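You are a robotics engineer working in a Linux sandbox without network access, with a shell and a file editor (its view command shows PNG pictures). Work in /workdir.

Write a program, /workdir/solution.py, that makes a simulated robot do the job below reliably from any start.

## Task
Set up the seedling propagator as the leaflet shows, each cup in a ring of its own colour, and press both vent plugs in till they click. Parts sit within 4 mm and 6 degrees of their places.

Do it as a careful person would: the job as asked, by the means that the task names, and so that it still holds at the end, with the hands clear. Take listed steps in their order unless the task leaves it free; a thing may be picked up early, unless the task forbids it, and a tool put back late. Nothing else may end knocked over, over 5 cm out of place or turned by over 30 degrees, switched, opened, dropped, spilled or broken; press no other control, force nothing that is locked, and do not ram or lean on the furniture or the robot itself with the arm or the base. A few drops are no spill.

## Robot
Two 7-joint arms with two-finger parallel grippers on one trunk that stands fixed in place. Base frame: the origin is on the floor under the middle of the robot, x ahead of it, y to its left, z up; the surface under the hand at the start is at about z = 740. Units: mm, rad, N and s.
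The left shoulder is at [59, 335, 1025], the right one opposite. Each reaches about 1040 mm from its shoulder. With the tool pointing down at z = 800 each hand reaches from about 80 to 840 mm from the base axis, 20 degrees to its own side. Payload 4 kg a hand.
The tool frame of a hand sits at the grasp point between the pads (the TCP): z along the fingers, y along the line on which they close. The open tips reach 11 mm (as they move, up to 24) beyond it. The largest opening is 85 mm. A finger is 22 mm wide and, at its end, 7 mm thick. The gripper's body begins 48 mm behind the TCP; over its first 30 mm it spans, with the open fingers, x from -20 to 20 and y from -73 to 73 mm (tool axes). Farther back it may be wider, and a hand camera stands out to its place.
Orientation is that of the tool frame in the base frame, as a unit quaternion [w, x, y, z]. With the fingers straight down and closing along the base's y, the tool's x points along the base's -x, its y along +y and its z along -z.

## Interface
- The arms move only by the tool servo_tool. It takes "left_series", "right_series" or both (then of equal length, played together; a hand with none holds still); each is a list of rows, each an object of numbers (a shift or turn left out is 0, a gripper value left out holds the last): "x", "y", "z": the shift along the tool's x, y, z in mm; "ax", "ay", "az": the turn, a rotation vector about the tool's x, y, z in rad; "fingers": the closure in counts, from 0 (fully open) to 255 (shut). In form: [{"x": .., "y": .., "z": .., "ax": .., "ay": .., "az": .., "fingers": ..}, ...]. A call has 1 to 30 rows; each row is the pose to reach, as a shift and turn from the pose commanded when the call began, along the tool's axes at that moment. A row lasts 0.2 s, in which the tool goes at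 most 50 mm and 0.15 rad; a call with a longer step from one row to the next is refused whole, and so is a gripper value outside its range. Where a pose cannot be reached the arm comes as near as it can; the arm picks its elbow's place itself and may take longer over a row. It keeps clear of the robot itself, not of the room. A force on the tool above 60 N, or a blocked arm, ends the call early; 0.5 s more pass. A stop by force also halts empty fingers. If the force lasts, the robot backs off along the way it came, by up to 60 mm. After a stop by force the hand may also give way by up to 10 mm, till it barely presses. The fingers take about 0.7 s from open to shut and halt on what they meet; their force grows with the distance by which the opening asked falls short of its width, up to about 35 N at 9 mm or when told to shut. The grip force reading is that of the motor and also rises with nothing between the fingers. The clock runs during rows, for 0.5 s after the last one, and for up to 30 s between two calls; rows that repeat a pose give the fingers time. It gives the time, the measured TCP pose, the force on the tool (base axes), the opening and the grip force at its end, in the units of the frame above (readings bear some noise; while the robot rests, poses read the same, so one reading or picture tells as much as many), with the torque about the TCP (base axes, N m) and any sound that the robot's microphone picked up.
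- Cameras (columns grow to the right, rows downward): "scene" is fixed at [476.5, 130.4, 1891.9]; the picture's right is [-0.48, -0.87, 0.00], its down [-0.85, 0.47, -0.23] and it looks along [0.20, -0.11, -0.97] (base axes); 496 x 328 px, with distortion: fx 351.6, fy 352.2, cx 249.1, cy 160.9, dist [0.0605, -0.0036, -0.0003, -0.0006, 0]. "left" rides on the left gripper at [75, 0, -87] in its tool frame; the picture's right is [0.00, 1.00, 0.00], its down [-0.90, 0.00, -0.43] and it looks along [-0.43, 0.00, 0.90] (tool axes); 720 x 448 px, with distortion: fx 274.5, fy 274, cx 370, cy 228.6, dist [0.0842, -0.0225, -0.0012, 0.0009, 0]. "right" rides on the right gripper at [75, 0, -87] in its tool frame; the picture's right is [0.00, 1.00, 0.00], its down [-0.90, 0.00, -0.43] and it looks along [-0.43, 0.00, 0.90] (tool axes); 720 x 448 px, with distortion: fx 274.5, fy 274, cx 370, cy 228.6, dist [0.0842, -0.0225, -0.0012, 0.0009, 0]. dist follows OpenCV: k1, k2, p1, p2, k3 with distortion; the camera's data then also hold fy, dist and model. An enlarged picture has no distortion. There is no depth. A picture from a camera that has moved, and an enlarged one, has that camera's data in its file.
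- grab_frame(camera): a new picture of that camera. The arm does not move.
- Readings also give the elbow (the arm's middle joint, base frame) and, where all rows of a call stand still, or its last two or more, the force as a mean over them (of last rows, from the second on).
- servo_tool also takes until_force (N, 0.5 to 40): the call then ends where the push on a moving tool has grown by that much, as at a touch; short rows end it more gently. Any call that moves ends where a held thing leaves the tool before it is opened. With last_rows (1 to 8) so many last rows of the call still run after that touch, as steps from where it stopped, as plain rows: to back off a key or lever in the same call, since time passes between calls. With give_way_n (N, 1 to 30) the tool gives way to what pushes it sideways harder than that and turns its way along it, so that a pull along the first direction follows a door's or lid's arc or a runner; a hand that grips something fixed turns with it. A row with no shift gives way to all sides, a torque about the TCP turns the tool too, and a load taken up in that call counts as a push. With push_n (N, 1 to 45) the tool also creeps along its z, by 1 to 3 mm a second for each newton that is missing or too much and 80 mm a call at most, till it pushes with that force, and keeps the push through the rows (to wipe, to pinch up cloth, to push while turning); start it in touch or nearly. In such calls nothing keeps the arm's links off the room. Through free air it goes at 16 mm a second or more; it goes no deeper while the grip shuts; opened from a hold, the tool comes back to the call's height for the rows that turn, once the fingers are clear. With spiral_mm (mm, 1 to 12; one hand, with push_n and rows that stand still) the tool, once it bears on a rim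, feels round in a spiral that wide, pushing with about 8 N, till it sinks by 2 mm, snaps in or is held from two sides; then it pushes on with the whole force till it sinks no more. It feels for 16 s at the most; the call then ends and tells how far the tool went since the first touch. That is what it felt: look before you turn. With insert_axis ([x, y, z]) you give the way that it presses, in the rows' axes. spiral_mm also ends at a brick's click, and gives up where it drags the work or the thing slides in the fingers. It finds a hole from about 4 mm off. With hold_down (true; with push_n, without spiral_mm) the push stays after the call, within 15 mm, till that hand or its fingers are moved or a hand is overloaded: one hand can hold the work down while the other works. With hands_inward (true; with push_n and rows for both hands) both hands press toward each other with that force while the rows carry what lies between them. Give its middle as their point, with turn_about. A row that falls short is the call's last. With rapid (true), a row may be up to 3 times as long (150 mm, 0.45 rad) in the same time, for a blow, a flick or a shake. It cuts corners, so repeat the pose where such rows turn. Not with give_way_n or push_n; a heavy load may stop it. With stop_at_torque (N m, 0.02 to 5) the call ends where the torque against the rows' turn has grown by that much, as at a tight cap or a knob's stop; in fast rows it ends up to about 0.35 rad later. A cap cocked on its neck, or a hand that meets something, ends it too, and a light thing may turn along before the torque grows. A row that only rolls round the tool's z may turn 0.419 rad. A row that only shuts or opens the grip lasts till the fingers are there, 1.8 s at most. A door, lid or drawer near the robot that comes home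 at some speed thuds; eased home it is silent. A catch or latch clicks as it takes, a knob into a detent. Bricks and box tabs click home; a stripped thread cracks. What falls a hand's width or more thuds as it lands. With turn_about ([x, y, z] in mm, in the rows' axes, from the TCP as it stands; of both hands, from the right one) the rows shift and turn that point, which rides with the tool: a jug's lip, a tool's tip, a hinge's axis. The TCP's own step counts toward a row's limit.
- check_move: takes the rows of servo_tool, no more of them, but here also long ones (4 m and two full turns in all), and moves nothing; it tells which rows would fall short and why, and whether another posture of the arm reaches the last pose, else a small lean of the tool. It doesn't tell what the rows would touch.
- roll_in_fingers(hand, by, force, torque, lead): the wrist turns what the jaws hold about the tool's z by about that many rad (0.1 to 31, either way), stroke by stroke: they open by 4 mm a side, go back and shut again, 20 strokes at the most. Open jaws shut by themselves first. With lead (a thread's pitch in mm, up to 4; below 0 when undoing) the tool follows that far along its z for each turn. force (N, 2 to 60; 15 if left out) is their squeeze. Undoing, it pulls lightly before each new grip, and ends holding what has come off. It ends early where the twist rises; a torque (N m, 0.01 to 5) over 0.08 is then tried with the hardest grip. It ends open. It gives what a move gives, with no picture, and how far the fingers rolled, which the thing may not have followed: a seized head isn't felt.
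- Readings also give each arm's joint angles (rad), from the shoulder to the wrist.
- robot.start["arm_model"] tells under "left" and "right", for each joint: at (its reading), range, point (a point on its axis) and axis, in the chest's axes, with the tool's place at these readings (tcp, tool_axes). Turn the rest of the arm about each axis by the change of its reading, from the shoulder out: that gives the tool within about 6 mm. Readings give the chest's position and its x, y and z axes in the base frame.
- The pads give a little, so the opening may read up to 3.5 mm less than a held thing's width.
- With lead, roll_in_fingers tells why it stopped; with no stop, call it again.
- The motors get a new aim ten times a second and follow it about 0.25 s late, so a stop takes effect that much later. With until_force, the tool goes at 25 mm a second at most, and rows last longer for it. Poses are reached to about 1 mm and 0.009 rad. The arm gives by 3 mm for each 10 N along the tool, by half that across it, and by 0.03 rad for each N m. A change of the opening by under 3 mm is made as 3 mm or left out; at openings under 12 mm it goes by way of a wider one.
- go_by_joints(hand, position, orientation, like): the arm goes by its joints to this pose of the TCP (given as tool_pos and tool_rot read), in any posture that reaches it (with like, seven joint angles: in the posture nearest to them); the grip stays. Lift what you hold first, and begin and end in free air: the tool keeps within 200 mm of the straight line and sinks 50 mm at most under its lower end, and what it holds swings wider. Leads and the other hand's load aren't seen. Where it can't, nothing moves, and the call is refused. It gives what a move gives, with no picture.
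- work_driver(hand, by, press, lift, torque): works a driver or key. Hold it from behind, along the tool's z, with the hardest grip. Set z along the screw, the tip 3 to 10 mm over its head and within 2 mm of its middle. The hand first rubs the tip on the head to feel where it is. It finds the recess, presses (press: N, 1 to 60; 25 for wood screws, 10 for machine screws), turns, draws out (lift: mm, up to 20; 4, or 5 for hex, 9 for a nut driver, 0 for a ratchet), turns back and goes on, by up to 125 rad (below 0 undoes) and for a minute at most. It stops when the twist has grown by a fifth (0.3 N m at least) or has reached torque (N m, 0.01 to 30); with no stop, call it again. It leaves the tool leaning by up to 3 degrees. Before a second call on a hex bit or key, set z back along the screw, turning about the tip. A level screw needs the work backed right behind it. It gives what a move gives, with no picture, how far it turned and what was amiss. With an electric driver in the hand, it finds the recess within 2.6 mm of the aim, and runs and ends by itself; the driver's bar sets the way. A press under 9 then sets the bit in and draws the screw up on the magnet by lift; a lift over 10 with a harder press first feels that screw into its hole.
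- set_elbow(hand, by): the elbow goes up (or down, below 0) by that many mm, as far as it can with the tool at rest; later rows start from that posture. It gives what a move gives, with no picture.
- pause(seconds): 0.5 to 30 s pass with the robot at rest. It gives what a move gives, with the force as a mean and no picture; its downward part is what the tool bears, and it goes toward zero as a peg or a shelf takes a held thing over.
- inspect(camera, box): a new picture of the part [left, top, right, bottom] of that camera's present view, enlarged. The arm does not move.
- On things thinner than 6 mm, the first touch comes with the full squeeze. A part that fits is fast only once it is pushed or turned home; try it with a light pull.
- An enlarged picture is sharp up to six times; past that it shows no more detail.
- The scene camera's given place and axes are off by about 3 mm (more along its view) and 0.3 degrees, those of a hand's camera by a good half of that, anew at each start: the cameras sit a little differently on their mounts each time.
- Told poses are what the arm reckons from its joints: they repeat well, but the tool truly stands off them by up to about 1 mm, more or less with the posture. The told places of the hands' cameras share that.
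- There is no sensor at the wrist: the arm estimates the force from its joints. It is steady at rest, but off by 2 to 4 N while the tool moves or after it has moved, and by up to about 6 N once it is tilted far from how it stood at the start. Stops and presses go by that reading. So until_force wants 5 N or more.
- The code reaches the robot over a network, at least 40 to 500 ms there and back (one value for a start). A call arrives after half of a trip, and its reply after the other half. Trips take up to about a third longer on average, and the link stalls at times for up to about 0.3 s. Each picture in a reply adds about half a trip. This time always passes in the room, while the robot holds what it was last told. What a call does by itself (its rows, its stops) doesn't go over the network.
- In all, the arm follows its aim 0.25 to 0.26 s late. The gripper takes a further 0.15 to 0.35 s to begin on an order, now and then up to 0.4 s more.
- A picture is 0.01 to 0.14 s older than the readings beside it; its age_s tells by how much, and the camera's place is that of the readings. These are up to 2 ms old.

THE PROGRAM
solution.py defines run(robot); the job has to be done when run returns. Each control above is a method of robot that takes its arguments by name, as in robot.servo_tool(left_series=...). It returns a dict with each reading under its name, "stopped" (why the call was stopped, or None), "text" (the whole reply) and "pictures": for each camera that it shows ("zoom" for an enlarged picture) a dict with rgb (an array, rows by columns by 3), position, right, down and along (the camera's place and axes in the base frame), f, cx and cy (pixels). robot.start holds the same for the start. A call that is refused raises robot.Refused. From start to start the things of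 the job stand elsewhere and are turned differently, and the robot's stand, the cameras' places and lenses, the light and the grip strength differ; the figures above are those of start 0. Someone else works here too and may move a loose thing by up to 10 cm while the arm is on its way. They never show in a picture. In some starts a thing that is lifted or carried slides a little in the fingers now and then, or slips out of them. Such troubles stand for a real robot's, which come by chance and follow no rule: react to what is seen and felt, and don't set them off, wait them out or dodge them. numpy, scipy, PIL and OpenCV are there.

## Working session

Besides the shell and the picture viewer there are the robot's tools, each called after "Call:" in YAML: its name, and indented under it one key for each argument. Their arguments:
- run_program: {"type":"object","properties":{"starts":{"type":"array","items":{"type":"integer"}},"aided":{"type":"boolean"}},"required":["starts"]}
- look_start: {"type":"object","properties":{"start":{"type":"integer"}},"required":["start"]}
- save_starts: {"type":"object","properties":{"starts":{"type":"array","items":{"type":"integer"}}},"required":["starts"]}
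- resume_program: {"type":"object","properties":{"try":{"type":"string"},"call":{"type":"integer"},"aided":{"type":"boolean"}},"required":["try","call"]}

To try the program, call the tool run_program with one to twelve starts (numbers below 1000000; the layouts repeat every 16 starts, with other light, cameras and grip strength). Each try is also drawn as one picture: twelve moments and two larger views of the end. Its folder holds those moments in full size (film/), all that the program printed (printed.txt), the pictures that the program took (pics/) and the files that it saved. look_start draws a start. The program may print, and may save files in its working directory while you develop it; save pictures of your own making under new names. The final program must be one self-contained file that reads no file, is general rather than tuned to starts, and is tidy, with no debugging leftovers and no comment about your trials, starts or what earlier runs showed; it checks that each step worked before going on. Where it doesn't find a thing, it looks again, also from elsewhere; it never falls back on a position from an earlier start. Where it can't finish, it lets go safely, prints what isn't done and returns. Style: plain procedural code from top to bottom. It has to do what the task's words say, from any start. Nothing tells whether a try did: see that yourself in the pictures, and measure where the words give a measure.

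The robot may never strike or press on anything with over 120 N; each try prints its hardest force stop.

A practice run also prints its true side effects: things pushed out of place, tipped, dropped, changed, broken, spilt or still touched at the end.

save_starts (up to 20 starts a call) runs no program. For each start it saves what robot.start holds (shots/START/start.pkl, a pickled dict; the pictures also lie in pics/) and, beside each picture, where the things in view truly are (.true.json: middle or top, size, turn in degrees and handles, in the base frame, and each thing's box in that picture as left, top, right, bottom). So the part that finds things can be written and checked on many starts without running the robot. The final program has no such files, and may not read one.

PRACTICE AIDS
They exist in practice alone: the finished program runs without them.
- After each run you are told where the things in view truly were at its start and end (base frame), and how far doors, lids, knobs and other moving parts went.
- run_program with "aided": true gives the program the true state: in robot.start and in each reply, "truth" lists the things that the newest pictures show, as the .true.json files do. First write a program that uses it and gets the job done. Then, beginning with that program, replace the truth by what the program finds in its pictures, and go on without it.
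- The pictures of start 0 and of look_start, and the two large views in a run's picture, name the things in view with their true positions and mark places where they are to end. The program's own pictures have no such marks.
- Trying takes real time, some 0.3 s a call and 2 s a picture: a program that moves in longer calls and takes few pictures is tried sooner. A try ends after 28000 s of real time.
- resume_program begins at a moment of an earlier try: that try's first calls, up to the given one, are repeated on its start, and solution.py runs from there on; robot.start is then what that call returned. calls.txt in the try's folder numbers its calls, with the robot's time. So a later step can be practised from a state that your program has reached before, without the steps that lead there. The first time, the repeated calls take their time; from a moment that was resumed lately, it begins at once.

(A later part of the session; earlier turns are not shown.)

Call:
run_program:
  starts: [368,369,370,371,372,373,374,375,378,380]
  aided: true

```text
start 368: the program ran to its end; ended at 1368 s after 655 calls; force stops 0; side effects: none; picture: runs/050_start368/film.png
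truly, at the start (base frame, mm): deck leg middle [535.0, -5.0, 762.0], turned -88.0 degrees; deck leg middle [555.0, 201.0, 762.0], turned -133.0 degrees; deck leg middle [564.0, 299.0, 762.0], turned -104.0 degrees; deck leg middle [572.0, 421.0, 762.0], turned -180.0 degrees; cup deck middle [803.0, -324.0, 756.0], turned -87.0 degrees; red seedling cup middle [597.0, -274.0, 782.0], turned -106.0 degrees; white seedling cup middle [605.0, -71.0, 782.0], turned -7.0 degrees; yellow seedling cup middle [654.0, -455.0, 782.0], turned -37.0 degrees; yellow seedling cup middle [616.0, 3.0, 782.0], turned 62.0 degrees; white seedling cup middle [608.0, -201.0, 782.0], turned 110.0 degrees; red seedling cup middle [647.0, -350.0, 782.0], turned 90.0 degrees; clear dome middle [763.0, 273.0, 805.0], turned -96.0 degrees; vent plug middle [541.0, -169.0, 749.0], turned 12.0 degrees; vent plug middle [570.0, 104.0, 749.0], turned 96.0 degrees; propagator base middle [773.0, -45.0, 755.0], turned -90.0 degrees
truly, at the end (base frame, mm): deck leg middle [836.0, -155.0, 764.0], turned 161.0 degrees; deck leg middle [822.0, 44.0, 759.0], turned 164.0 degrees; deck leg middle [703.0, 40.0, 759.0], turned 167.0 degrees; cup deck middle [768.0, -94.0, 780.0], turned -88.0 degrees; red seedling cup middle [603.0, -219.0, 782.0], turned -124.0 degrees; white seedling cup middle [843.0, -339.0, 782.0], turned -37.0 degrees; yellow seedling cup middle [726.0, -338.0, 782.0], turned 71.0 degrees; yellow seedling cup middle [603.0, -8.0, 782.0], turned 41.0 degrees; white seedling cup middle [601.0, 172.0, 782.0], turned 108.0 degrees; red seedling cup middle [714.0, -170.0, 805.0], turned 146.0 degrees; clear dome middle [769.0, 212.0, 821.0], turned -94.0 degrees; vent plug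 middle [541.0, -169.0, 749.0], turned 12.0 degrees; vent plug middle [570.0, 104.0, 749.0], turned 96.0 degrees
t246 Looking again, as DROPPED deck at 0.84
t284 LANDED [('deck', [743, -60, 782], -85, 12)] listed [array([740. , -57.5, -84. ,  38. ])]
t646 Looking again, as DROPPED dome at 0.44
t673 LANDED [(' leg', [710, -155, 764], -145, 62), (' leg', [836, -156, 764], 156, 59), (' leg', [833, 42, 761], 94, 123), (' leg', [702, 34, 756], 160, 116), ('deck', [766, -78, 787], -89, 4), (' cup', [806, -143, 792], 81, 7), (' cup', [711, -157, 803], 133, 43), ('dome', [769, 212, 821], -94, 7)] listed [array([772.5, 220. , -93. ,   0. ])]
t699 Looking again, as a cup has been moved
t760 Looking again, as the cup is not between the fingers
t830 Looking again, as the cup was not gripped
t963 Looking again, as the deck has come off its legs
t1179 Looking again, as the cup was not gripped
t1242 Looking again, as the cup is not between the fingers
t1307 Looking again, as the cup was not gripped
t1368 Not done: 1 deck(s) not fitted, 6 cup(s) not fitted, 1 dome(s) not fitted, 2 plug(s) not fitted
t1368 calls 655 elbow-wall 150 lens {'l': 0.988, 'r': 1.007} cpu 310 deck leg TILT 63 at [711.0, -155.0, 764.0] deck leg TILT 61 at [836.0, -155.0, 764.0] deck leg TILT 78 at [822.0, 44.0, 759.0] deck leg TILT 80 at [703.0, 40.0, 759.0] cup deck TILT 10 at [768.0, -94.0, 780.0] red seedling cup TILT 38 at [714.0, -170.0, 805.0] clear dome TILT 7 at [769.0, 212.0, 821.0]

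start 369: the program ran to its end; ended at 1131 s after 446 calls; force stops 0; side effects: none; picture: runs/050_start369/film.png
truly, at the start (base frame, mm): deck leg middle [621.0, 227.0, 762.0], turned -176.0 degrees; deck leg middle [640.0, 160.0, 762.0], turned -162.0 degrees; deck leg middle [622.0, 316.0, 762.0], turned -158.0 degrees; deck leg middle [546.0, 21.0, 762.0], turned 100.0 degrees; cup deck middle [879.0, -361.0, 756.0], turned 77.0 degrees; red seedling cup middle [688.0, -318.0, 782.0], turned -50.0 degrees; white seedling cup middle [586.0, -357.0, 782.0], turned -128.0 degrees; yellow seedling cup middle [568.0, -47.0, 782.0], turned 31.0 degrees; yellow seedling cup middle [581.0, -254.0, 782.0], turned 75.0 degrees; white seedling cup middle [559.0, -498.0, 782.0], turned 113.0 degrees; red seedling cup middle [678.0, -237.0, 782.0], turned 16.0 degrees; clear dome middle [798.0, 289.0, 805.0], turned -97.0 degrees; vent plug middle [598.0, 35.0, 749.0], turned 76.0 degrees; vent plug middle [589.0, -136.0, 749.0], turned 68.0 degrees; propagator base middle [773.0, -45.0, 755.0], turned -90.0 degrees
truly, at the end (base frame, mm): deck leg middle [836.0, 55.0, 766.0], turned -173.0 degrees; deck leg middle [708.0, -142.0, 766.0], turned -162.0 degrees; deck leg middle [710.0, 56.0, 766.0], turned -148.0 degrees; deck leg middle [835.0, -152.0, 768.0], turned 77.0 degrees; cup deck middle [797.0, -237.0, 775.0], turned 92.0 degrees; red seedling cup middle [688.0, -318.0, 782.0], turned -50.0 degrees; white seedling cup middle [586.0, -357.0, 782.0], turned -128.0 degrees; yellow seedling cup middle [568.0, -47.0, 782.0], turned 31.0 degrees; yellow seedling cup middle [581.0, -254.0, 782.0], turned 75.0 degrees; white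 seedling cup middle [559.0, -498.0, 782.0], turned 113.0 degrees; red seedling cup middle [676.0, -245.0, 764.0], turned -65.0 degrees; clear dome middle [798.0, 289.0, 805.0], turned -97.0 degrees; vent plug middle [598.0, 35.0, 749.0], turned 76.0 degrees; vent plug middle [589.0, -136.0, 749.0], turned 68.0 degrees
t231 Looking again, as DROPPED deck at 0.64
t262 LANDED [('deck', [785, -202, 786], 90, 14), (' cup', [674, -262, 763], 30, 77)] listed [array([ 787.5, -135. ,  -90. ,   38. ])]
t301 Looking again, as the deck was not gripped
t372 Looking again, as the deck was not gripped
t405 Looking again, as no leg was found within reach
t456 Looking again, as no leg was found within reach
t544 Looking again, as the fallen leg is not where it was
t602 Looking again, as the fallen leg is not where it was
t636 Looking again, as no leg was found within reach
t718 Looking again, as the fallen leg is not where it was
t782 Looking again, as the fallen leg is not where it was
t845 Looking again, as the fallen leg is not where it was
t905 Looking again, as the fallen leg is not where it was
t938 Looking again, as no leg was found within reach
t990 Looking again, as no leg was found within reach
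t1073 Looking again, as the fallen leg is not where it was
t1131 Not done: 1 leg(s) not fitted, 1 deck(s) not fitted, 6 cup(s) not fitted, 1 dome(s) not fitted, 2 plug(s) not fitted
t1131 calls 446 elbow-wall 180 lens {'l': 0.998, 'r': 1.0} cpu 448 deck leg TILT 27 at [835.0, -152.0, 768.0] cup deck TILT 10 at [797.0, -237.0, 775.0] red seedling cup TILT 77 at [676.0, -245.0, 764.0]

start 370: the program ran to its end; ended at 926 s after 388 calls; force stops 0; side effects: none; picture: runs/050_start370/film.png
truly, at the start (base frame, mm): deck leg middle [642.0, 162.0, 762.0], turned 152.0 degrees; deck leg middle [596.0, 456.0, 762.0], turned 114.0 degrees; deck leg middle [624.0, 279.0, 762.0], turned 155.0 degrees; deck leg middle [595.0, 112.0, 762.0], turned -45.0 degrees; cup deck middle [913.0, -286.0, 756.0], turned -113.0 degrees; red seedling cup middle [713.0, -363.0, 782.0], turned -168.0 degrees; white seedling cup middle [630.0, -413.0, 782.0], turned -12.0 degrees; yellow seedling cup middle [563.0, -160.0, 782.0], turned 131.0 degrees; yellow seedling cup middle [581.0, -272.0, 782.0], turned -172.0 degrees; white seedling cup middle [630.0, -41.0, 782.0], turned -164.0 degrees; red seedling cup middle [722.0, -203.0, 782.0], turned 122.0 degrees; clear dome middle [764.0, 322.0, 805.0], turned -91.0 degrees; vent plug middle [538.0, 236.0, 749.0], turned 80.0 degrees; vent plug middle [569.0, -21.0, 749.0], turned 16.0 degrees
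truly, at the end (base frame, mm): deck leg middle [708.0, -94.0, 766.0], turned 154.0 degrees; deck leg middle [709.0, 104.0, 766.0], turned 114.0 degrees; deck leg middle [835.0, 103.0, 766.0], turned 158.0 degrees; deck leg middle [834.0, -95.0, 766.0], turned -72.0 degrees; cup deck middle [772.0, 4.0, 794.0], turned -90.0 degrees; red seedling cup middle [730.0, -62.0, 791.0], turned -117.0 degrees; white seedling cup middle [813.0, 4.0, 791.0], turned -4.0 degrees; yellow seedling cup middle [730.0, 69.0, 791.0], turned 122.0 degrees; yellow seedling cup middle [815.0, -62.0, 791.0], turned -109.0 degrees; white seedling cup middle [730.0, 4.0, 791.0], turned -165.0 degrees; red seedling cup middle [814.0, 71.0, 791.0], turned 90.0 degrees; clear dome middle [773.0, 4.0, 823.0], turned -90.0 degrees; vent plug middle [538.0, 236.0, 749.0], turned 80.0 degrees; vent plug middle [569.0, -21.0, 749.0], turned 16.0 degrees; propagator base middle [771.0, 4.0, 755.0], turned -90.0 degrees; leaflet middle [1019.0, 122.0, 873.0], turned -82.0 degrees
t322 Looking again, as DROPPED deck at 0.80
t367 LANDED [('deck', [748, -14, 786], -94, 7)] listed [array([745., -15., -93.,  38.])]
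t824 Looking again, as DROPPED dome at 0.34
t858 LANDED [('dome', [752, 332, 805], -90, 0)] listed [array([752.5, 332.5, -90. ,   0. ])]
t925 STOP reached plug
t925 calls 388 elbow-wall 168 lens {'l': 1.009, 'r': 0.997} cpu 132

start 371: the program ran to its end; ended at 1141 s after 455 calls; force stops 0; side effects: none; picture: runs/050_start371/film.png
truly, at the start (base frame, mm): deck leg middle [634.0, 153.0, 762.0], turned -123.0 degrees; deck leg middle [602.0, 363.0, 762.0], turned 19.0 degrees; deck leg middle [647.0, 340.0, 762.0], turned 30.0 degrees; deck leg middle [503.0, 172.0, 762.0], turned -98.0 degrees; cup deck middle [871.0, -390.0, 756.0], turned 46.0 degrees; red seedling cup middle [572.0, -3.0, 782.0], turned -105.0 degrees; white seedling cup middle [563.0, -257.0, 782.0], turned 75.0 degrees; yellow seedling cup middle [619.0, -374.0, 782.0], turned -63.0 degrees; yellow seedling cup middle [736.0, -201.0, 782.0], turned 159.0 degrees; white seedling cup middle [633.0, -82.0, 782.0], turned 90.0 degrees; red seedling cup middle [652.0, -193.0, 782.0], turned -27.0 degrees; clear dome middle [790.0, 328.0, 805.0], turned -87.0 degrees; vent plug middle [565.0, 122.0, 749.0], turned -17.0 degrees; vent plug middle [576.0, -125.0, 749.0], turned -119.0 degrees
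truly, at the end (base frame, mm): deck leg middle [834.0, -86.0, 766.0], turned -156.0 degrees; deck leg middle [715.0, 116.0, 766.0], turned 24.0 degrees; deck leg middle [841.0, 112.0, 766.0], turned 33.0 degrees; deck leg middle [634.0, 192.0, 749.0], turned 172.0 degrees; cup deck middle [900.0, -348.0, 756.0], turned 90.0 degrees; red seedling cup middle [572.0, -3.0, 782.0], turned -105.0 degrees; white seedling cup middle [563.0, -257.0, 782.0], turned 75.0 degrees; yellow seedling cup middle [619.0, -374.0, 782.0], turned -63.0 degrees; yellow seedling cup middle [736.0, -201.0, 782.0], turned 159.0 degrees; white seedling cup middle [633.0, -82.0, 782.0], turned 90.0 degrees; red seedling cup middle [652.0, -193.0, 782.0], turned -27.0 degrees; clear dome middle [790.0, 328.0, 805.0], turned -87.0 degrees; vent plug middle [565.0, 122.0, 749.0], turned -17.0 degrees; vent plug middle [576.0, -125.0, 749.0], turned -119.0 degrees
t228 Looking again, as DROPPED deck at 0.83
t263 LANDED [(' leg', [696, -86, 764], -108, 59), ('deck', [734, -27, 786], 89, 0)] listed [array([732.5, -25. , -90. ,  38. ])]
t325 Looking again, as a leg is out of its place
t398 Looking again, as the fallen leg is not where it was
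t481 Looking again, as the leg was not gripped
t601 Looking again, as there is no free way for the right hand
t701 Looking again, as something is in the way at the leg
t805 Looking again, as the leg was not gripped
t1141 Not done: 1 leg(s) not fitted, 1 deck(s) not fitted, 6 cup(s) not fitted, 1 dome(s) not fitted, 2 plug(s) not fitted
t1141 calls 455 elbow-wall 232 lens {'l': 1.009, 'r': 1.005} cpu 412 deck leg TILT 97 at [634.0, 192.0, 749.0]

start 372: the program ran to its end; ended at 1136 s after 419 calls; force stops 0; side effects: none; picture: runs/050_start372/film.png
truly, at the start (base frame, mm): deck leg middle [573.0, -174.0, 762.0], turned 50.0 degrees; deck leg middle [727.0, 70.0, 762.0], turned -167.0 degrees; deck leg middle [664.0, -51.0, 762.0], turned -14.0 degrees; deck leg middle [607.0, 45.0, 762.0], turned -58.0 degrees; cup deck middle [849.0, -394.0, 756.0], turned 89.0 degrees; red seedling cup middle [683.0, -503.0, 782.0], turned -66.0 degrees; white seedling cup middle [706.0, -412.0, 782.0], turned -111.0 degrees; yellow seedling cup middle [647.0, -129.0, 782.0], turned 114.0 degrees; yellow seedling cup middle [671.0, -207.0, 782.0], turned -68.0 degrees; white seedling cup middle [670.0, -321.0, 782.0], turned 88.0 degrees; red seedling cup middle [609.0, -399.0, 782.0], turned 11.0 degrees; clear dome middle [804.0, 270.0, 805.0], turned -68.0 degrees; vent plug middle [611.0, -269.0, 749.0], turned -26.0 degrees; vent plug middle [628.0, 184.0, 749.0], turned -158.0 degrees
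truly, at the end (base frame, mm): deck leg middle [886.0, -197.0, 767.0], turned 28.0 degrees; deck leg middle [761.0, 2.0, 766.0], turned -140.0 degrees; deck leg middle [760.0, -195.0, 766.0], turned -18.0 degrees; deck leg middle [887.0, 1.0, 766.0], turned -40.0 degrees; cup deck middle [804.0, -261.0, 779.0], turned 90.0 degrees; red seedling cup middle [683.0, -503.0, 782.0], turned -66.0 degrees; white seedling cup middle [706.0, -412.0, 782.0], turned -111.0 degrees; yellow seedling cup middle [647.0, -129.0, 782.0], turned 114.0 degrees; yellow seedling cup middle [671.0, -207.0, 782.0], turned -68.0 degrees; white seedling cup middle [670.0, -321.0, 782.0], turned 88.0 degrees; red seedling cup middle [609.0, -399.0, 782.0], turned 11.0 degrees; clear dome middle [804.0, 270.0, 805.0], turned -68.0 degrees; vent plug middle [611.0, -269.0, 749.0], turned -26.0 degrees; vent plug middle [628.0, 184.0, 749.0], turned -158.0 degrees
t227 Looking again, as DROPPED deck at 0.62
t256 LANDED [('deck', [804, -261, 779], 90, 12)] listed [array([1135. , -622.5, -180. ,    0. ])]
t256 Looking again, as no leg was found within reach
t344 Looking again, as the fallen leg is not where it was
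t410 Looking again, as the fallen leg is not where it was
t476 Looking again, as the fallen leg is not where it was
t547 Looking again, as the fallen leg is not where it was
t574 Looking again, as no leg was found within reach
t657 Looking again, as the fallen leg is not where it was
t690 Looking again, as no leg was found within reach
t771 Looking again, as the fallen leg is not where it was
t834 Looking again, as the fallen leg is not where it was
t897 Looking again, as the fallen leg is not where it was
t962 Looking again, as the fallen leg is not where it was
t990 Looking again, as no leg was found within reach
t1075 Looking again, as the fallen leg is not where it was
t1136 Not done: 2 leg(s) not fitted, 1 deck(s) not fitted, 6 cup(s) not fitted, 1 dome(s) not fitted, 2 plug(s) not fitted
t1136 calls 419 elbow-wall 177 lens {'l': 1.007, 'r': 1.004} cpu 453 cup deck TILT 12 at [804.0, -261.0, 779.0]

start 373: the program ran to its end; ended at 1512 s after 704 calls; force stops 0; side effects: none; picture: runs/050_start373/film.png
truly, at the start (base frame, mm): deck leg middle [573.0, 32.0, 762.0], turned -1.0 degrees; deck leg middle [604.0, 313.0, 762.0], turned -76.0 degrees; deck leg middle [687.0, 441.0, 762.0], turned 138.0 degrees; deck leg middle [628.0, 239.0, 762.0], turned -123.0 degrees; cup deck middle [812.0, -338.0, 756.0], turned -86.0 degrees; red seedling cup middle [652.0, -226.0, 782.0], turned -88.0 degrees; white seedling cup middle [669.0, -303.0, 782.0], turned -144.0 degrees; yellow seedling cup middle [538.0, -261.0, 782.0], turned -127.0 degrees; yellow seedling cup middle [601.0, -458.0, 782.0], turned 156.0 degrees; white seedling cup middle [529.0, -362.0, 782.0], turned 27.0 degrees; red seedling cup middle [606.0, -83.0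, 782.0], turned -125.0 degrees; clear dome middle [939.0, 301.0, 805.0], turned -172.0 degrees; vent plug middle [577.0, -181.0, 749.0], turned 75.0 degrees; vent plug middle [712.0, 142.0, 749.0], turned 143.0 degrees; propagator base middle [773.0, -45.0, 755.0], turned -90.0 degrees
truly, at the end (base frame, mm): deck leg middle [707.0, -127.0, 758.0], turned -161.0 degrees; deck leg middle [845.0, 48.0, 761.0], turned -108.0 degrees; deck leg middle [725.0, 48.0, 758.0], turned 83.0 degrees; cup deck middle [786.0, -43.0, 784.0], turned -104.0 degrees; red seedling cup middle [688.0, -370.0, 782.0], turned 28.0 degrees; white seedling cup middle [603.0, -43.0, 782.0], turned -139.0 degrees; yellow seedling cup middle [808.0, -309.0, 782.0], turned -141.0 degrees; yellow seedling cup middle [808.0, -100.0, 796.0], turned -124.0 degrees; white seedling cup middle [828.0, -53.0, 786.0], turned 66.0 degrees; red seedling cup middle [930.0, 230.0, 782.0], turned -119.0 degrees; clear dome middle [703.0, 237.0, 805.0], turned -89.0 degrees; vent plug middle [577.0, -181.0, 749.0], turned 75.0 degrees; vent plug middle [712.0, 142.0, 749.0], turned 143.0 degrees
t224 Looking again, as DROPPED deck at 0.68
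t256 LANDED [('deck', [745, -138, 786], -87, 0)] listed [array([ 742.5, -132.5,  -87. ,   38. ])]
t360 Looking again, as the cup is not between the fingers
t704 Looking again, as DROPPED dome at 0.53
t729 LANDED [(' leg', [706, -127, 758], -156, 88), (' leg', [846, 51, 763], -92, 67), (' leg', [725, 48, 758], 83, 98), (' leg', [824, -141, 758], 109, 83), (' cup', [811, -99, 796], -125, 45), (' cup', [846, 10, 790], -174, 10), ('dome', [704, 236, 805], -89, 0)] listed [array([702.5, 235. , -90. ,   0. ])]
t752 Looking again, as a cup has been moved
t841 Looking again, as the deck has come off its legs
t1033 Looking again, as the cup is not between the fingers
t1101 Looking again, as something is in the way at the cup
t1170 Looking again, as the cup is not between the fingers
t1240 Looking again, as the cup is not between the fingers
t1310 Looking again, as the cup is not between the fingers
t1384 Looking again, as the cup is not between the fingers
t1452 Looking again, as the cup is not between the fingers
t1512 Not done: 1 deck(s) not fitted, 6 cup(s) not fitted, 1 dome(s) not fitted, 2 plug(s) not fitted
t1512 calls 704 elbow-wall 178 lens {'l': 1.001, 'r': 1.006} cpu 383 deck leg TILT 89 at [707.0, -127.0, 758.0] deck leg TILT 73 at [845.0, 48.0, 761.0] deck leg TILT 98 at [725.0, 48.0, 758.0] deck leg TILT 85 at [824.0, -141.0, 758.0] yellow seedling cup TILT 43 at [808.0, -100.0, 796.0]

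start 374: the program ran to its end; ended at 2445 s after 1000 calls; force stops 0; side effects: none; picture: runs/050_start374/film.png
truly, at the start (base frame, mm): deck leg middle [715.0, 264.0, 762.0], turned -85.0 degrees; deck leg middle [685.0, 101.0, 762.0], turned -65.0 degrees; deck leg middle [731.0, 87.0, 762.0], turned -111.0 degrees; deck leg middle [537.0, 213.0, 762.0], turned 68.0 degrees; cup deck middle [917.0, -500.0, 756.0], turned -85.0 degrees; red seedling cup middle [717.0, -332.0, 782.0], turned 148.0 degrees; white seedling cup middle [592.0, -333.0, 782.0], turned 178.0 degrees; yellow seedling cup middle [676.0, -635.0, 782.0], turned -151.0 degrees; yellow seedling cup middle [607.0, -431.0, 782.0], turned 65.0 degrees; white seedling cup middle [604.0, -118.0, 782.0], turned 15.0 degrees; red seedling cup middle [723.0, -440.0, 782.0], turned -106.0 degrees; clear dome middle [908.0, 230.0, 805.0], turned -178.0 degrees; vent plug middle [636.0, -51.0, 749.0], turned 117.0 degrees; vent plug middle [647.0, -213.0, 749.0], turned -108.0 degrees; propagator base middle [773.0, -145.0, 755.0], turned -90.0 degrees
truly, at the end (base frame, mm): deck leg middle [709.0, -45.0, 766.0], turned -57.0 degrees; deck leg middle [706.0, -243.0, 766.0], turned -100.0 degrees; deck leg middle [832.0, -245.0, 766.0], turned 101.0 degrees; deck leg middle [835.0, -47.0, 766.0], turned 78.0 degrees; cup deck middle [771.0, -146.0, 794.0], turned -91.0 degrees; red seedling cup middle [813.0, -81.0, 791.0], turned 85.0 degrees; white seedling cup middle [728.0, -145.0, 791.0], turned 125.0 degrees; yellow seedling cup middle [812.0, -213.0, 791.0], turned -18.0 degrees; yellow seedling cup middle [730.0, -79.0, 791.0], turned 57.0 degrees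; white seedling cup middle [813.0, -146.0, 791.0], turned -166.0 degrees; red seedling cup middle [728.0, -211.0, 791.0], turned -81.0 degrees; clear dome middle [722.0, 88.0, 826.0], turned 102.0 degrees; vent plug middle [636.0, -51.0, 749.0], turned 117.0 degrees; vent plug middle [647.0, -213.0, 749.0], turned -108.0 degrees; propagator base middle [770.0, -144.0, 755.0], turned -91.0 degrees
t255 Looking again, as DROPPED deck at 0.59
t287 LANDED [(' leg', [842, -92, 753], 146, 97), ('deck', [825, -372, 756], -89, 0)] listed [array([ 827.5, -375. ,  -90. ,    0. ])]
t974 Looking again, as DROPPED dome at 0.60
t1004 LANDED [('dome', [724, 77, 833], 106, 13)] listed [array([730. ,  87.5, -69. ,   0. ])]
t1034 Looking again, as something is in the way at the dome
t1086 Looking again, as a cup is out of its place
t1154 Looking again, as the cup is not between the fingers
t1219 Looking again, as the cup is not between the fingers
t1284 Looking again, as the cup is not between the fingers
t1351 Looking again, as the cup was not gripped
t1415 Looking again, as the cup is not between the fingers
t1556 Looking again, as something is in the way at the dome
t1618 Looking again, as something is in the way at the dome
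t1679 Looking again, as something is in the way at the dome
t1743 Looking again, as something is in the way at the dome
t1804 Looking again, as something is in the way at the dome
t1866 Looking again, as something is in the way at the dome
t1927 Looking again, as the dome is not between the fingers
t1988 Looking again, as something is in the way at the dome
t2047 Looking again, as something is in the way at the dome
t2107 Looking again, as something is in the way at the dome
t2166 Looking again, as the dome is not between the fingers
t2229 Looking again, as something is in the way at the dome
t2290 Looking again, as something is in the way at the dome
t2353 Looking again, as something is in the way at the dome
t2417 Looking again, as something is in the way at the dome
t2445 STOP call cap
t2445 calls 1001 elbow-wall 230 lens {'l': 1.004, 'r': 1.002} cpu 640 clear dome TILT 10 at [722.0, 88.0, 826.0]

start 375: the program ran to its end; ended at 1299 s after 476 calls; force stops 0; side effects: none; picture: runs/050_start375/film.png
truly, at the start (base frame, mm): deck leg middle [655.0, 290.0, 762.0], turned 28.0 degrees; deck leg middle [592.0, -39.0, 762.0], turned -129.0 degrees; deck leg middle [677.0, -2.0, 762.0], turned -81.0 degrees; deck leg middle [569.0, 153.0, 762.0], turned -140.0 degrees; cup deck middle [908.0, -483.0, 756.0], turned -163.0 degrees; red seedling cup middle [634.0, -153.0, 782.0], turned 150.0 degrees; white seedling cup middle [669.0, -251.0, 782.0], turned 43.0 degrees; yellow seedling cup middle [597.0, -476.0, 782.0], turned 117.0 degrees; yellow seedling cup middle [767.0, -292.0, 782.0], turned -1.0 degrees; white seedling cup middle [621.0, -353.0, 782.0], turned -61.0 degrees; red seedling cup middle [701.0, -388.0, 782.0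], turned -132.0 degrees; clear dome middle [867.0, 274.0, 805.0], turned 15.0 degrees; vent plug middle [706.0, 74.0, 749.0], turned 66.0 degrees; vent plug middle [699.0, 122.0, 749.0], turned -1.0 degrees
truly, at the end (base frame, mm): deck leg middle [760.0, 2.0, 766.0], turned 38.0 degrees; deck leg middle [759.0, -196.0, 766.0], turned -155.0 degrees; deck leg middle [885.0, -196.0, 766.0], turned -117.0 degrees; deck leg middle [885.0, 2.0, 766.0], turned -140.0 degrees; cup deck middle [814.0, -325.0, 773.0], turned -135.0 degrees; red seedling cup middle [634.0, -153.0, 782.0], turned 150.0 degrees; white seedling cup middle [669.0, -251.0, 782.0], turned 43.0 degrees; yellow seedling cup middle [597.0, -476.0, 782.0], turned 117.0 degrees; yellow seedling cup middle [722.0, -274.0, 782.0], turned 95.0 degrees; white seedling cup middle [620.0, -353.0, 782.0], turned -61.0 degrees; red seedling cup middle [642.0, -386.0, 763.0], turned 123.0 degrees; clear dome middle [867.0, 274.0, 805.0], turned 15.0 degrees; vent plug middle [706.0, 74.0, 749.0], turned 66.0 degrees; vent plug middle [699.0, 122.0, 749.0], turned -1.0 degrees
t294 Looking again, as DROPPED deck at 0.48
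t328 LANDED [('deck', [818, -323, 793], -127, 22), (' cup', [701, -378, 784], -125, 19)] listed [array([ 817.5, -317.5, -126. ,    0. ])]
t367 Looking again, as something is in the way at the deck
t430 Looking again, as the deck is not where it was
t504 Looking again, as something is in the way at the deck
t582 Looking again, as something is in the way at the deck
t653 Looking again, as something is in the way at the deck
t722 Looking again, as something is in the way at the deck
t793 Looking again, as something is in the way at the deck
t864 Looking again, as something is in the way at the deck
t936 Looking again, as something is in the way at the deck
t1008 Looking again, as something is in the way at the deck
t1082 Looking again, as something is in the way at the deck
t1156 Looking again, as something is in the way at the deck
t1236 Looking again, as something is in the way at the deck
t1298 Not done: 1 deck(s) not fitted, 6 cup(s) not fitted, 1 dome(s) not fitted, 2 plug(s) not fitted
t1298 calls 476 elbow-wall 175 lens {'l': 1.003, 'r': 0.997} cpu 428 cup deck TILT 8 at [814.0, -325.0, 773.0] red seedling cup TILT 77 at [642.0, -386.0, 763.0]

start 378: the program ran to its end; ended at 1366 s after 523 calls; force stops 0; side effects: none; picture: runs/050_start378/film.png
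truly, at the start (base frame, mm): deck leg middle [647.0, 240.0, 762.0], turned 32.0 degrees; deck leg middle [548.0, 417.0, 762.0], turned 134.0 degrees; deck leg middle [641.0, 310.0, 762.0], turned -104.0 degrees; deck leg middle [588.0, 237.0, 762.0], turned -147.0 degrees; cup deck middle [732.0, -217.0, 756.0], turned -79.0 degrees; red seedling cup middle [581.0, -272.0, 782.0], turned -147.0 degrees; white seedling cup middle [543.0, 46.0, 782.0], turned 60.0 degrees; yellow seedling cup middle [820.0, -403.0, 782.0], turned -2.0 degrees; yellow seedling cup middle [627.0, -35.0, 782.0], turned -169.0 degrees; white seedling cup middle [613.0, 30.0, 782.0], turned 176.0 degrees; red seedling cup middle [568.0, -182.0, 782.0], turned -174.0 degrees; clear dome middle [841.0, 433.0, 805.0], turned -151.0 degrees; vent plug middle [626.0, 143.0, 749.0], turned 143.0 degrees; vent plug middle [543.0, -64.0, 749.0], turned 59.0 degrees; propagator base middle [773.0, 55.0, 755.0], turned -90.0 degrees
truly, at the end (base frame, mm): deck leg middle [838.0, -44.0, 766.0], turned -4.0 degrees; deck leg middle [708.0, 153.0, 766.0], turned 131.0 degrees; deck leg middle [835.0, 155.0, 766.0], turned -94.0 degrees; deck leg middle [712.0, -45.0, 766.0], turned 136.0 degrees; cup deck middle [738.0, -112.0, 779.0], turned -95.0 degrees; red seedling cup middle [581.0, -272.0, 782.0], turned -147.0 degrees; white seedling cup middle [543.0, 46.0, 782.0], turned 60.0 degrees; yellow seedling cup middle [820.0, -403.0, 782.0], turned -2.0 degrees; yellow seedling cup middle [627.0, -34.0, 782.0], turned -169.0 degrees; white seedling cup middle [613.0, 30.0, 782.0], turned 176.0 degrees; red seedling cup middle [568.0, -182.0, 782.0], turned -174.0 degrees; clear dome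 middle [841.0, 433.0, 805.0], turned -151.0 degrees; vent plug middle [626.0, 143.0, 749.0], turned 143.0 degrees; vent plug middle [543.0, -64.0, 749.0], turned 59.0 degrees
t238 Looking again, as DROPPED deck at 0.59
t274 LANDED [('deck', [732, -107, 788], -94, 17)] listed [array([740., -40., -96.,  38.])]
t318 Looking again, as the deck is not between the fingers
t395 Looking again, as the deck is not between the fingers
t473 Looking again, as the deck is not between the fingers
t549 Looking again, as the deck is not between the fingers
t618 Looking again, as the deck is not between the fingers
t693 Looking again, as the deck is not between the fingers
t769 Looking again, as the deck was not gripped
t837 Looking again, as the deck is not between the fingers
t916 Looking again, as the deck is not between the fingers
t986 Looking again, as the deck is not between the fingers
t1068 Looking again, as the deck was not gripped
t1151 Looking again, as the deck was not gripped
t1229 Looking again, as the deck was not gripped
t1308 Looking again, as the deck is not between the fingers
t1366 Not done: 1 deck(s) not fitted, 6 cup(s) not fitted, 1 dome(s) not fitted, 2 plug(s) not fitted
t1366 calls 523 elbow-wall 237 lens {'l': 1.003, 'r': 0.999} cpu 478 cup deck TILT 12 at [738.0, -112.0, 779.0]

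start 380: the program ran to its end; ended at 701 s after 354 calls; force stops 0; side effects: none; picture: runs/050_start380/film.png
truly, at the start (base frame, mm): deck leg middle [531.0, -295.0, 762.0], turned 166.0 degrees; deck leg middle [547.0, 242.0, 762.0], turned 11.0 degrees; deck leg middle [599.0, 127.0, 762.0], turned 166.0 degrees; deck leg middle [624.0, 308.0, 762.0], turned 117.0 degrees; cup deck middle [813.0, -420.0, 756.0], turned -90.0 degrees; red seedling cup middle [615.0, -364.0, 782.0], turned -13.0 degrees; white seedling cup middle [544.0, -585.0, 782.0], turned -84.0 degrees; yellow seedling cup middle [677.0, -562.0, 782.0], turned -57.0 degrees; yellow seedling cup middle [627.0, -469.0, 782.0], turned 6.0 degrees; white seedling cup middle [627.0, -279.0, 782.0], turned -143.0 degrees; red seedling cup middle [533.0, -367.0, 782.0], turned 147.0 degrees; clear dome middle [805.0, 226.0, 805.0], turned -95.0 degrees; vent plug middle [563.0, -208.0, 749.0], turned 114.0 degrees; vent plug middle [610.0, 31.0, 749.0], turned 82.0 degrees
truly, at the end (base frame, mm): deck leg middle [709.0, -245.0, 766.0], turned -179.0 degrees; deck leg middle [835.0, -47.0, 766.0], turned 14.0 degrees; deck leg middle [835.0, -245.0, 766.0], turned 142.0 degrees; deck leg middle [708.0, -46.0, 766.0], turned 134.0 degrees; cup deck middle [772.0, -146.0, 794.0], turned -90.0 degrees; red seedling cup middle [814.0, -80.0, 791.0], turned 48.0 degrees; white seedling cup middle [730.0, -146.0, 791.0], turned -43.0 degrees; yellow seedling cup middle [813.0, -213.0, 791.0], turned 40.0 degrees; yellow seedling cup middle [730.0, -81.0, 791.0], turned -22.0 degrees; white seedling cup middle [814.0, -145.0, 791.0], turned -136.0 degrees;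 red seedling cup middle [729.0, -213.0, 791.0], turned -160.0 degrees; clear dome middle [773.0, -146.0, 823.0], turned -90.0 degrees; vent plug middle [563.0, -208.0, 749.0], turned 114.0 degrees; vent plug middle [610.0, 31.0, 749.0], turned 82.0 degrees; propagator base middle [772.0, -145.0, 755.0], turned -90.0 degrees; leaflet middle [1015.0, -220.0, 873.0], turned -86.0 degrees
t230 Looking again, as DROPPED deck at 0.80
t259 LANDED [('deck', [736, -177, 791], -92, 14)] listed [array([ 737.5, -175. ,  -90. ,   38. ])]
t610 Looking again, as DROPPED dome at 0.45
t634 LANDED [('dome', [713, 159, 805], -128, 0)] listed [array([ 712.5,  160. , -129. ,    0. ])]
t701 STOP reached plug
t701 calls 354 elbow-wall 234 lens {'l': 1.003, 'r': 0.995} cpu 132
```

```bash
cd /workdir; cp solution_final_049.py solution.py; cmp final.py solution.py && echo same; wc -l solution.py; ls
```

```text
same
1342 solution.py
__pycache__
aided.py
basefit.pkl
build.sh
cls.pkl
colours.pkl
devlib.py
domeR.pkl
domes.pkl
dump.py
ed.py
final.py
layouts.py
lens.pkl
log.txt
low.pkl
meas.py
mont.py
pics
plantest.py
prof
runs
shots
show.py
solution.py
solution_fallback_037.py
solution_fallback_042.py
solution_final_049.py
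src
src_bak_014
src_bak_021
src_bak_023
src_bak_024
src_bak_026
src_bak_033
src_bak_040
src_bak_044
src_bak_048
src_old
start0
worlds.pkl
```

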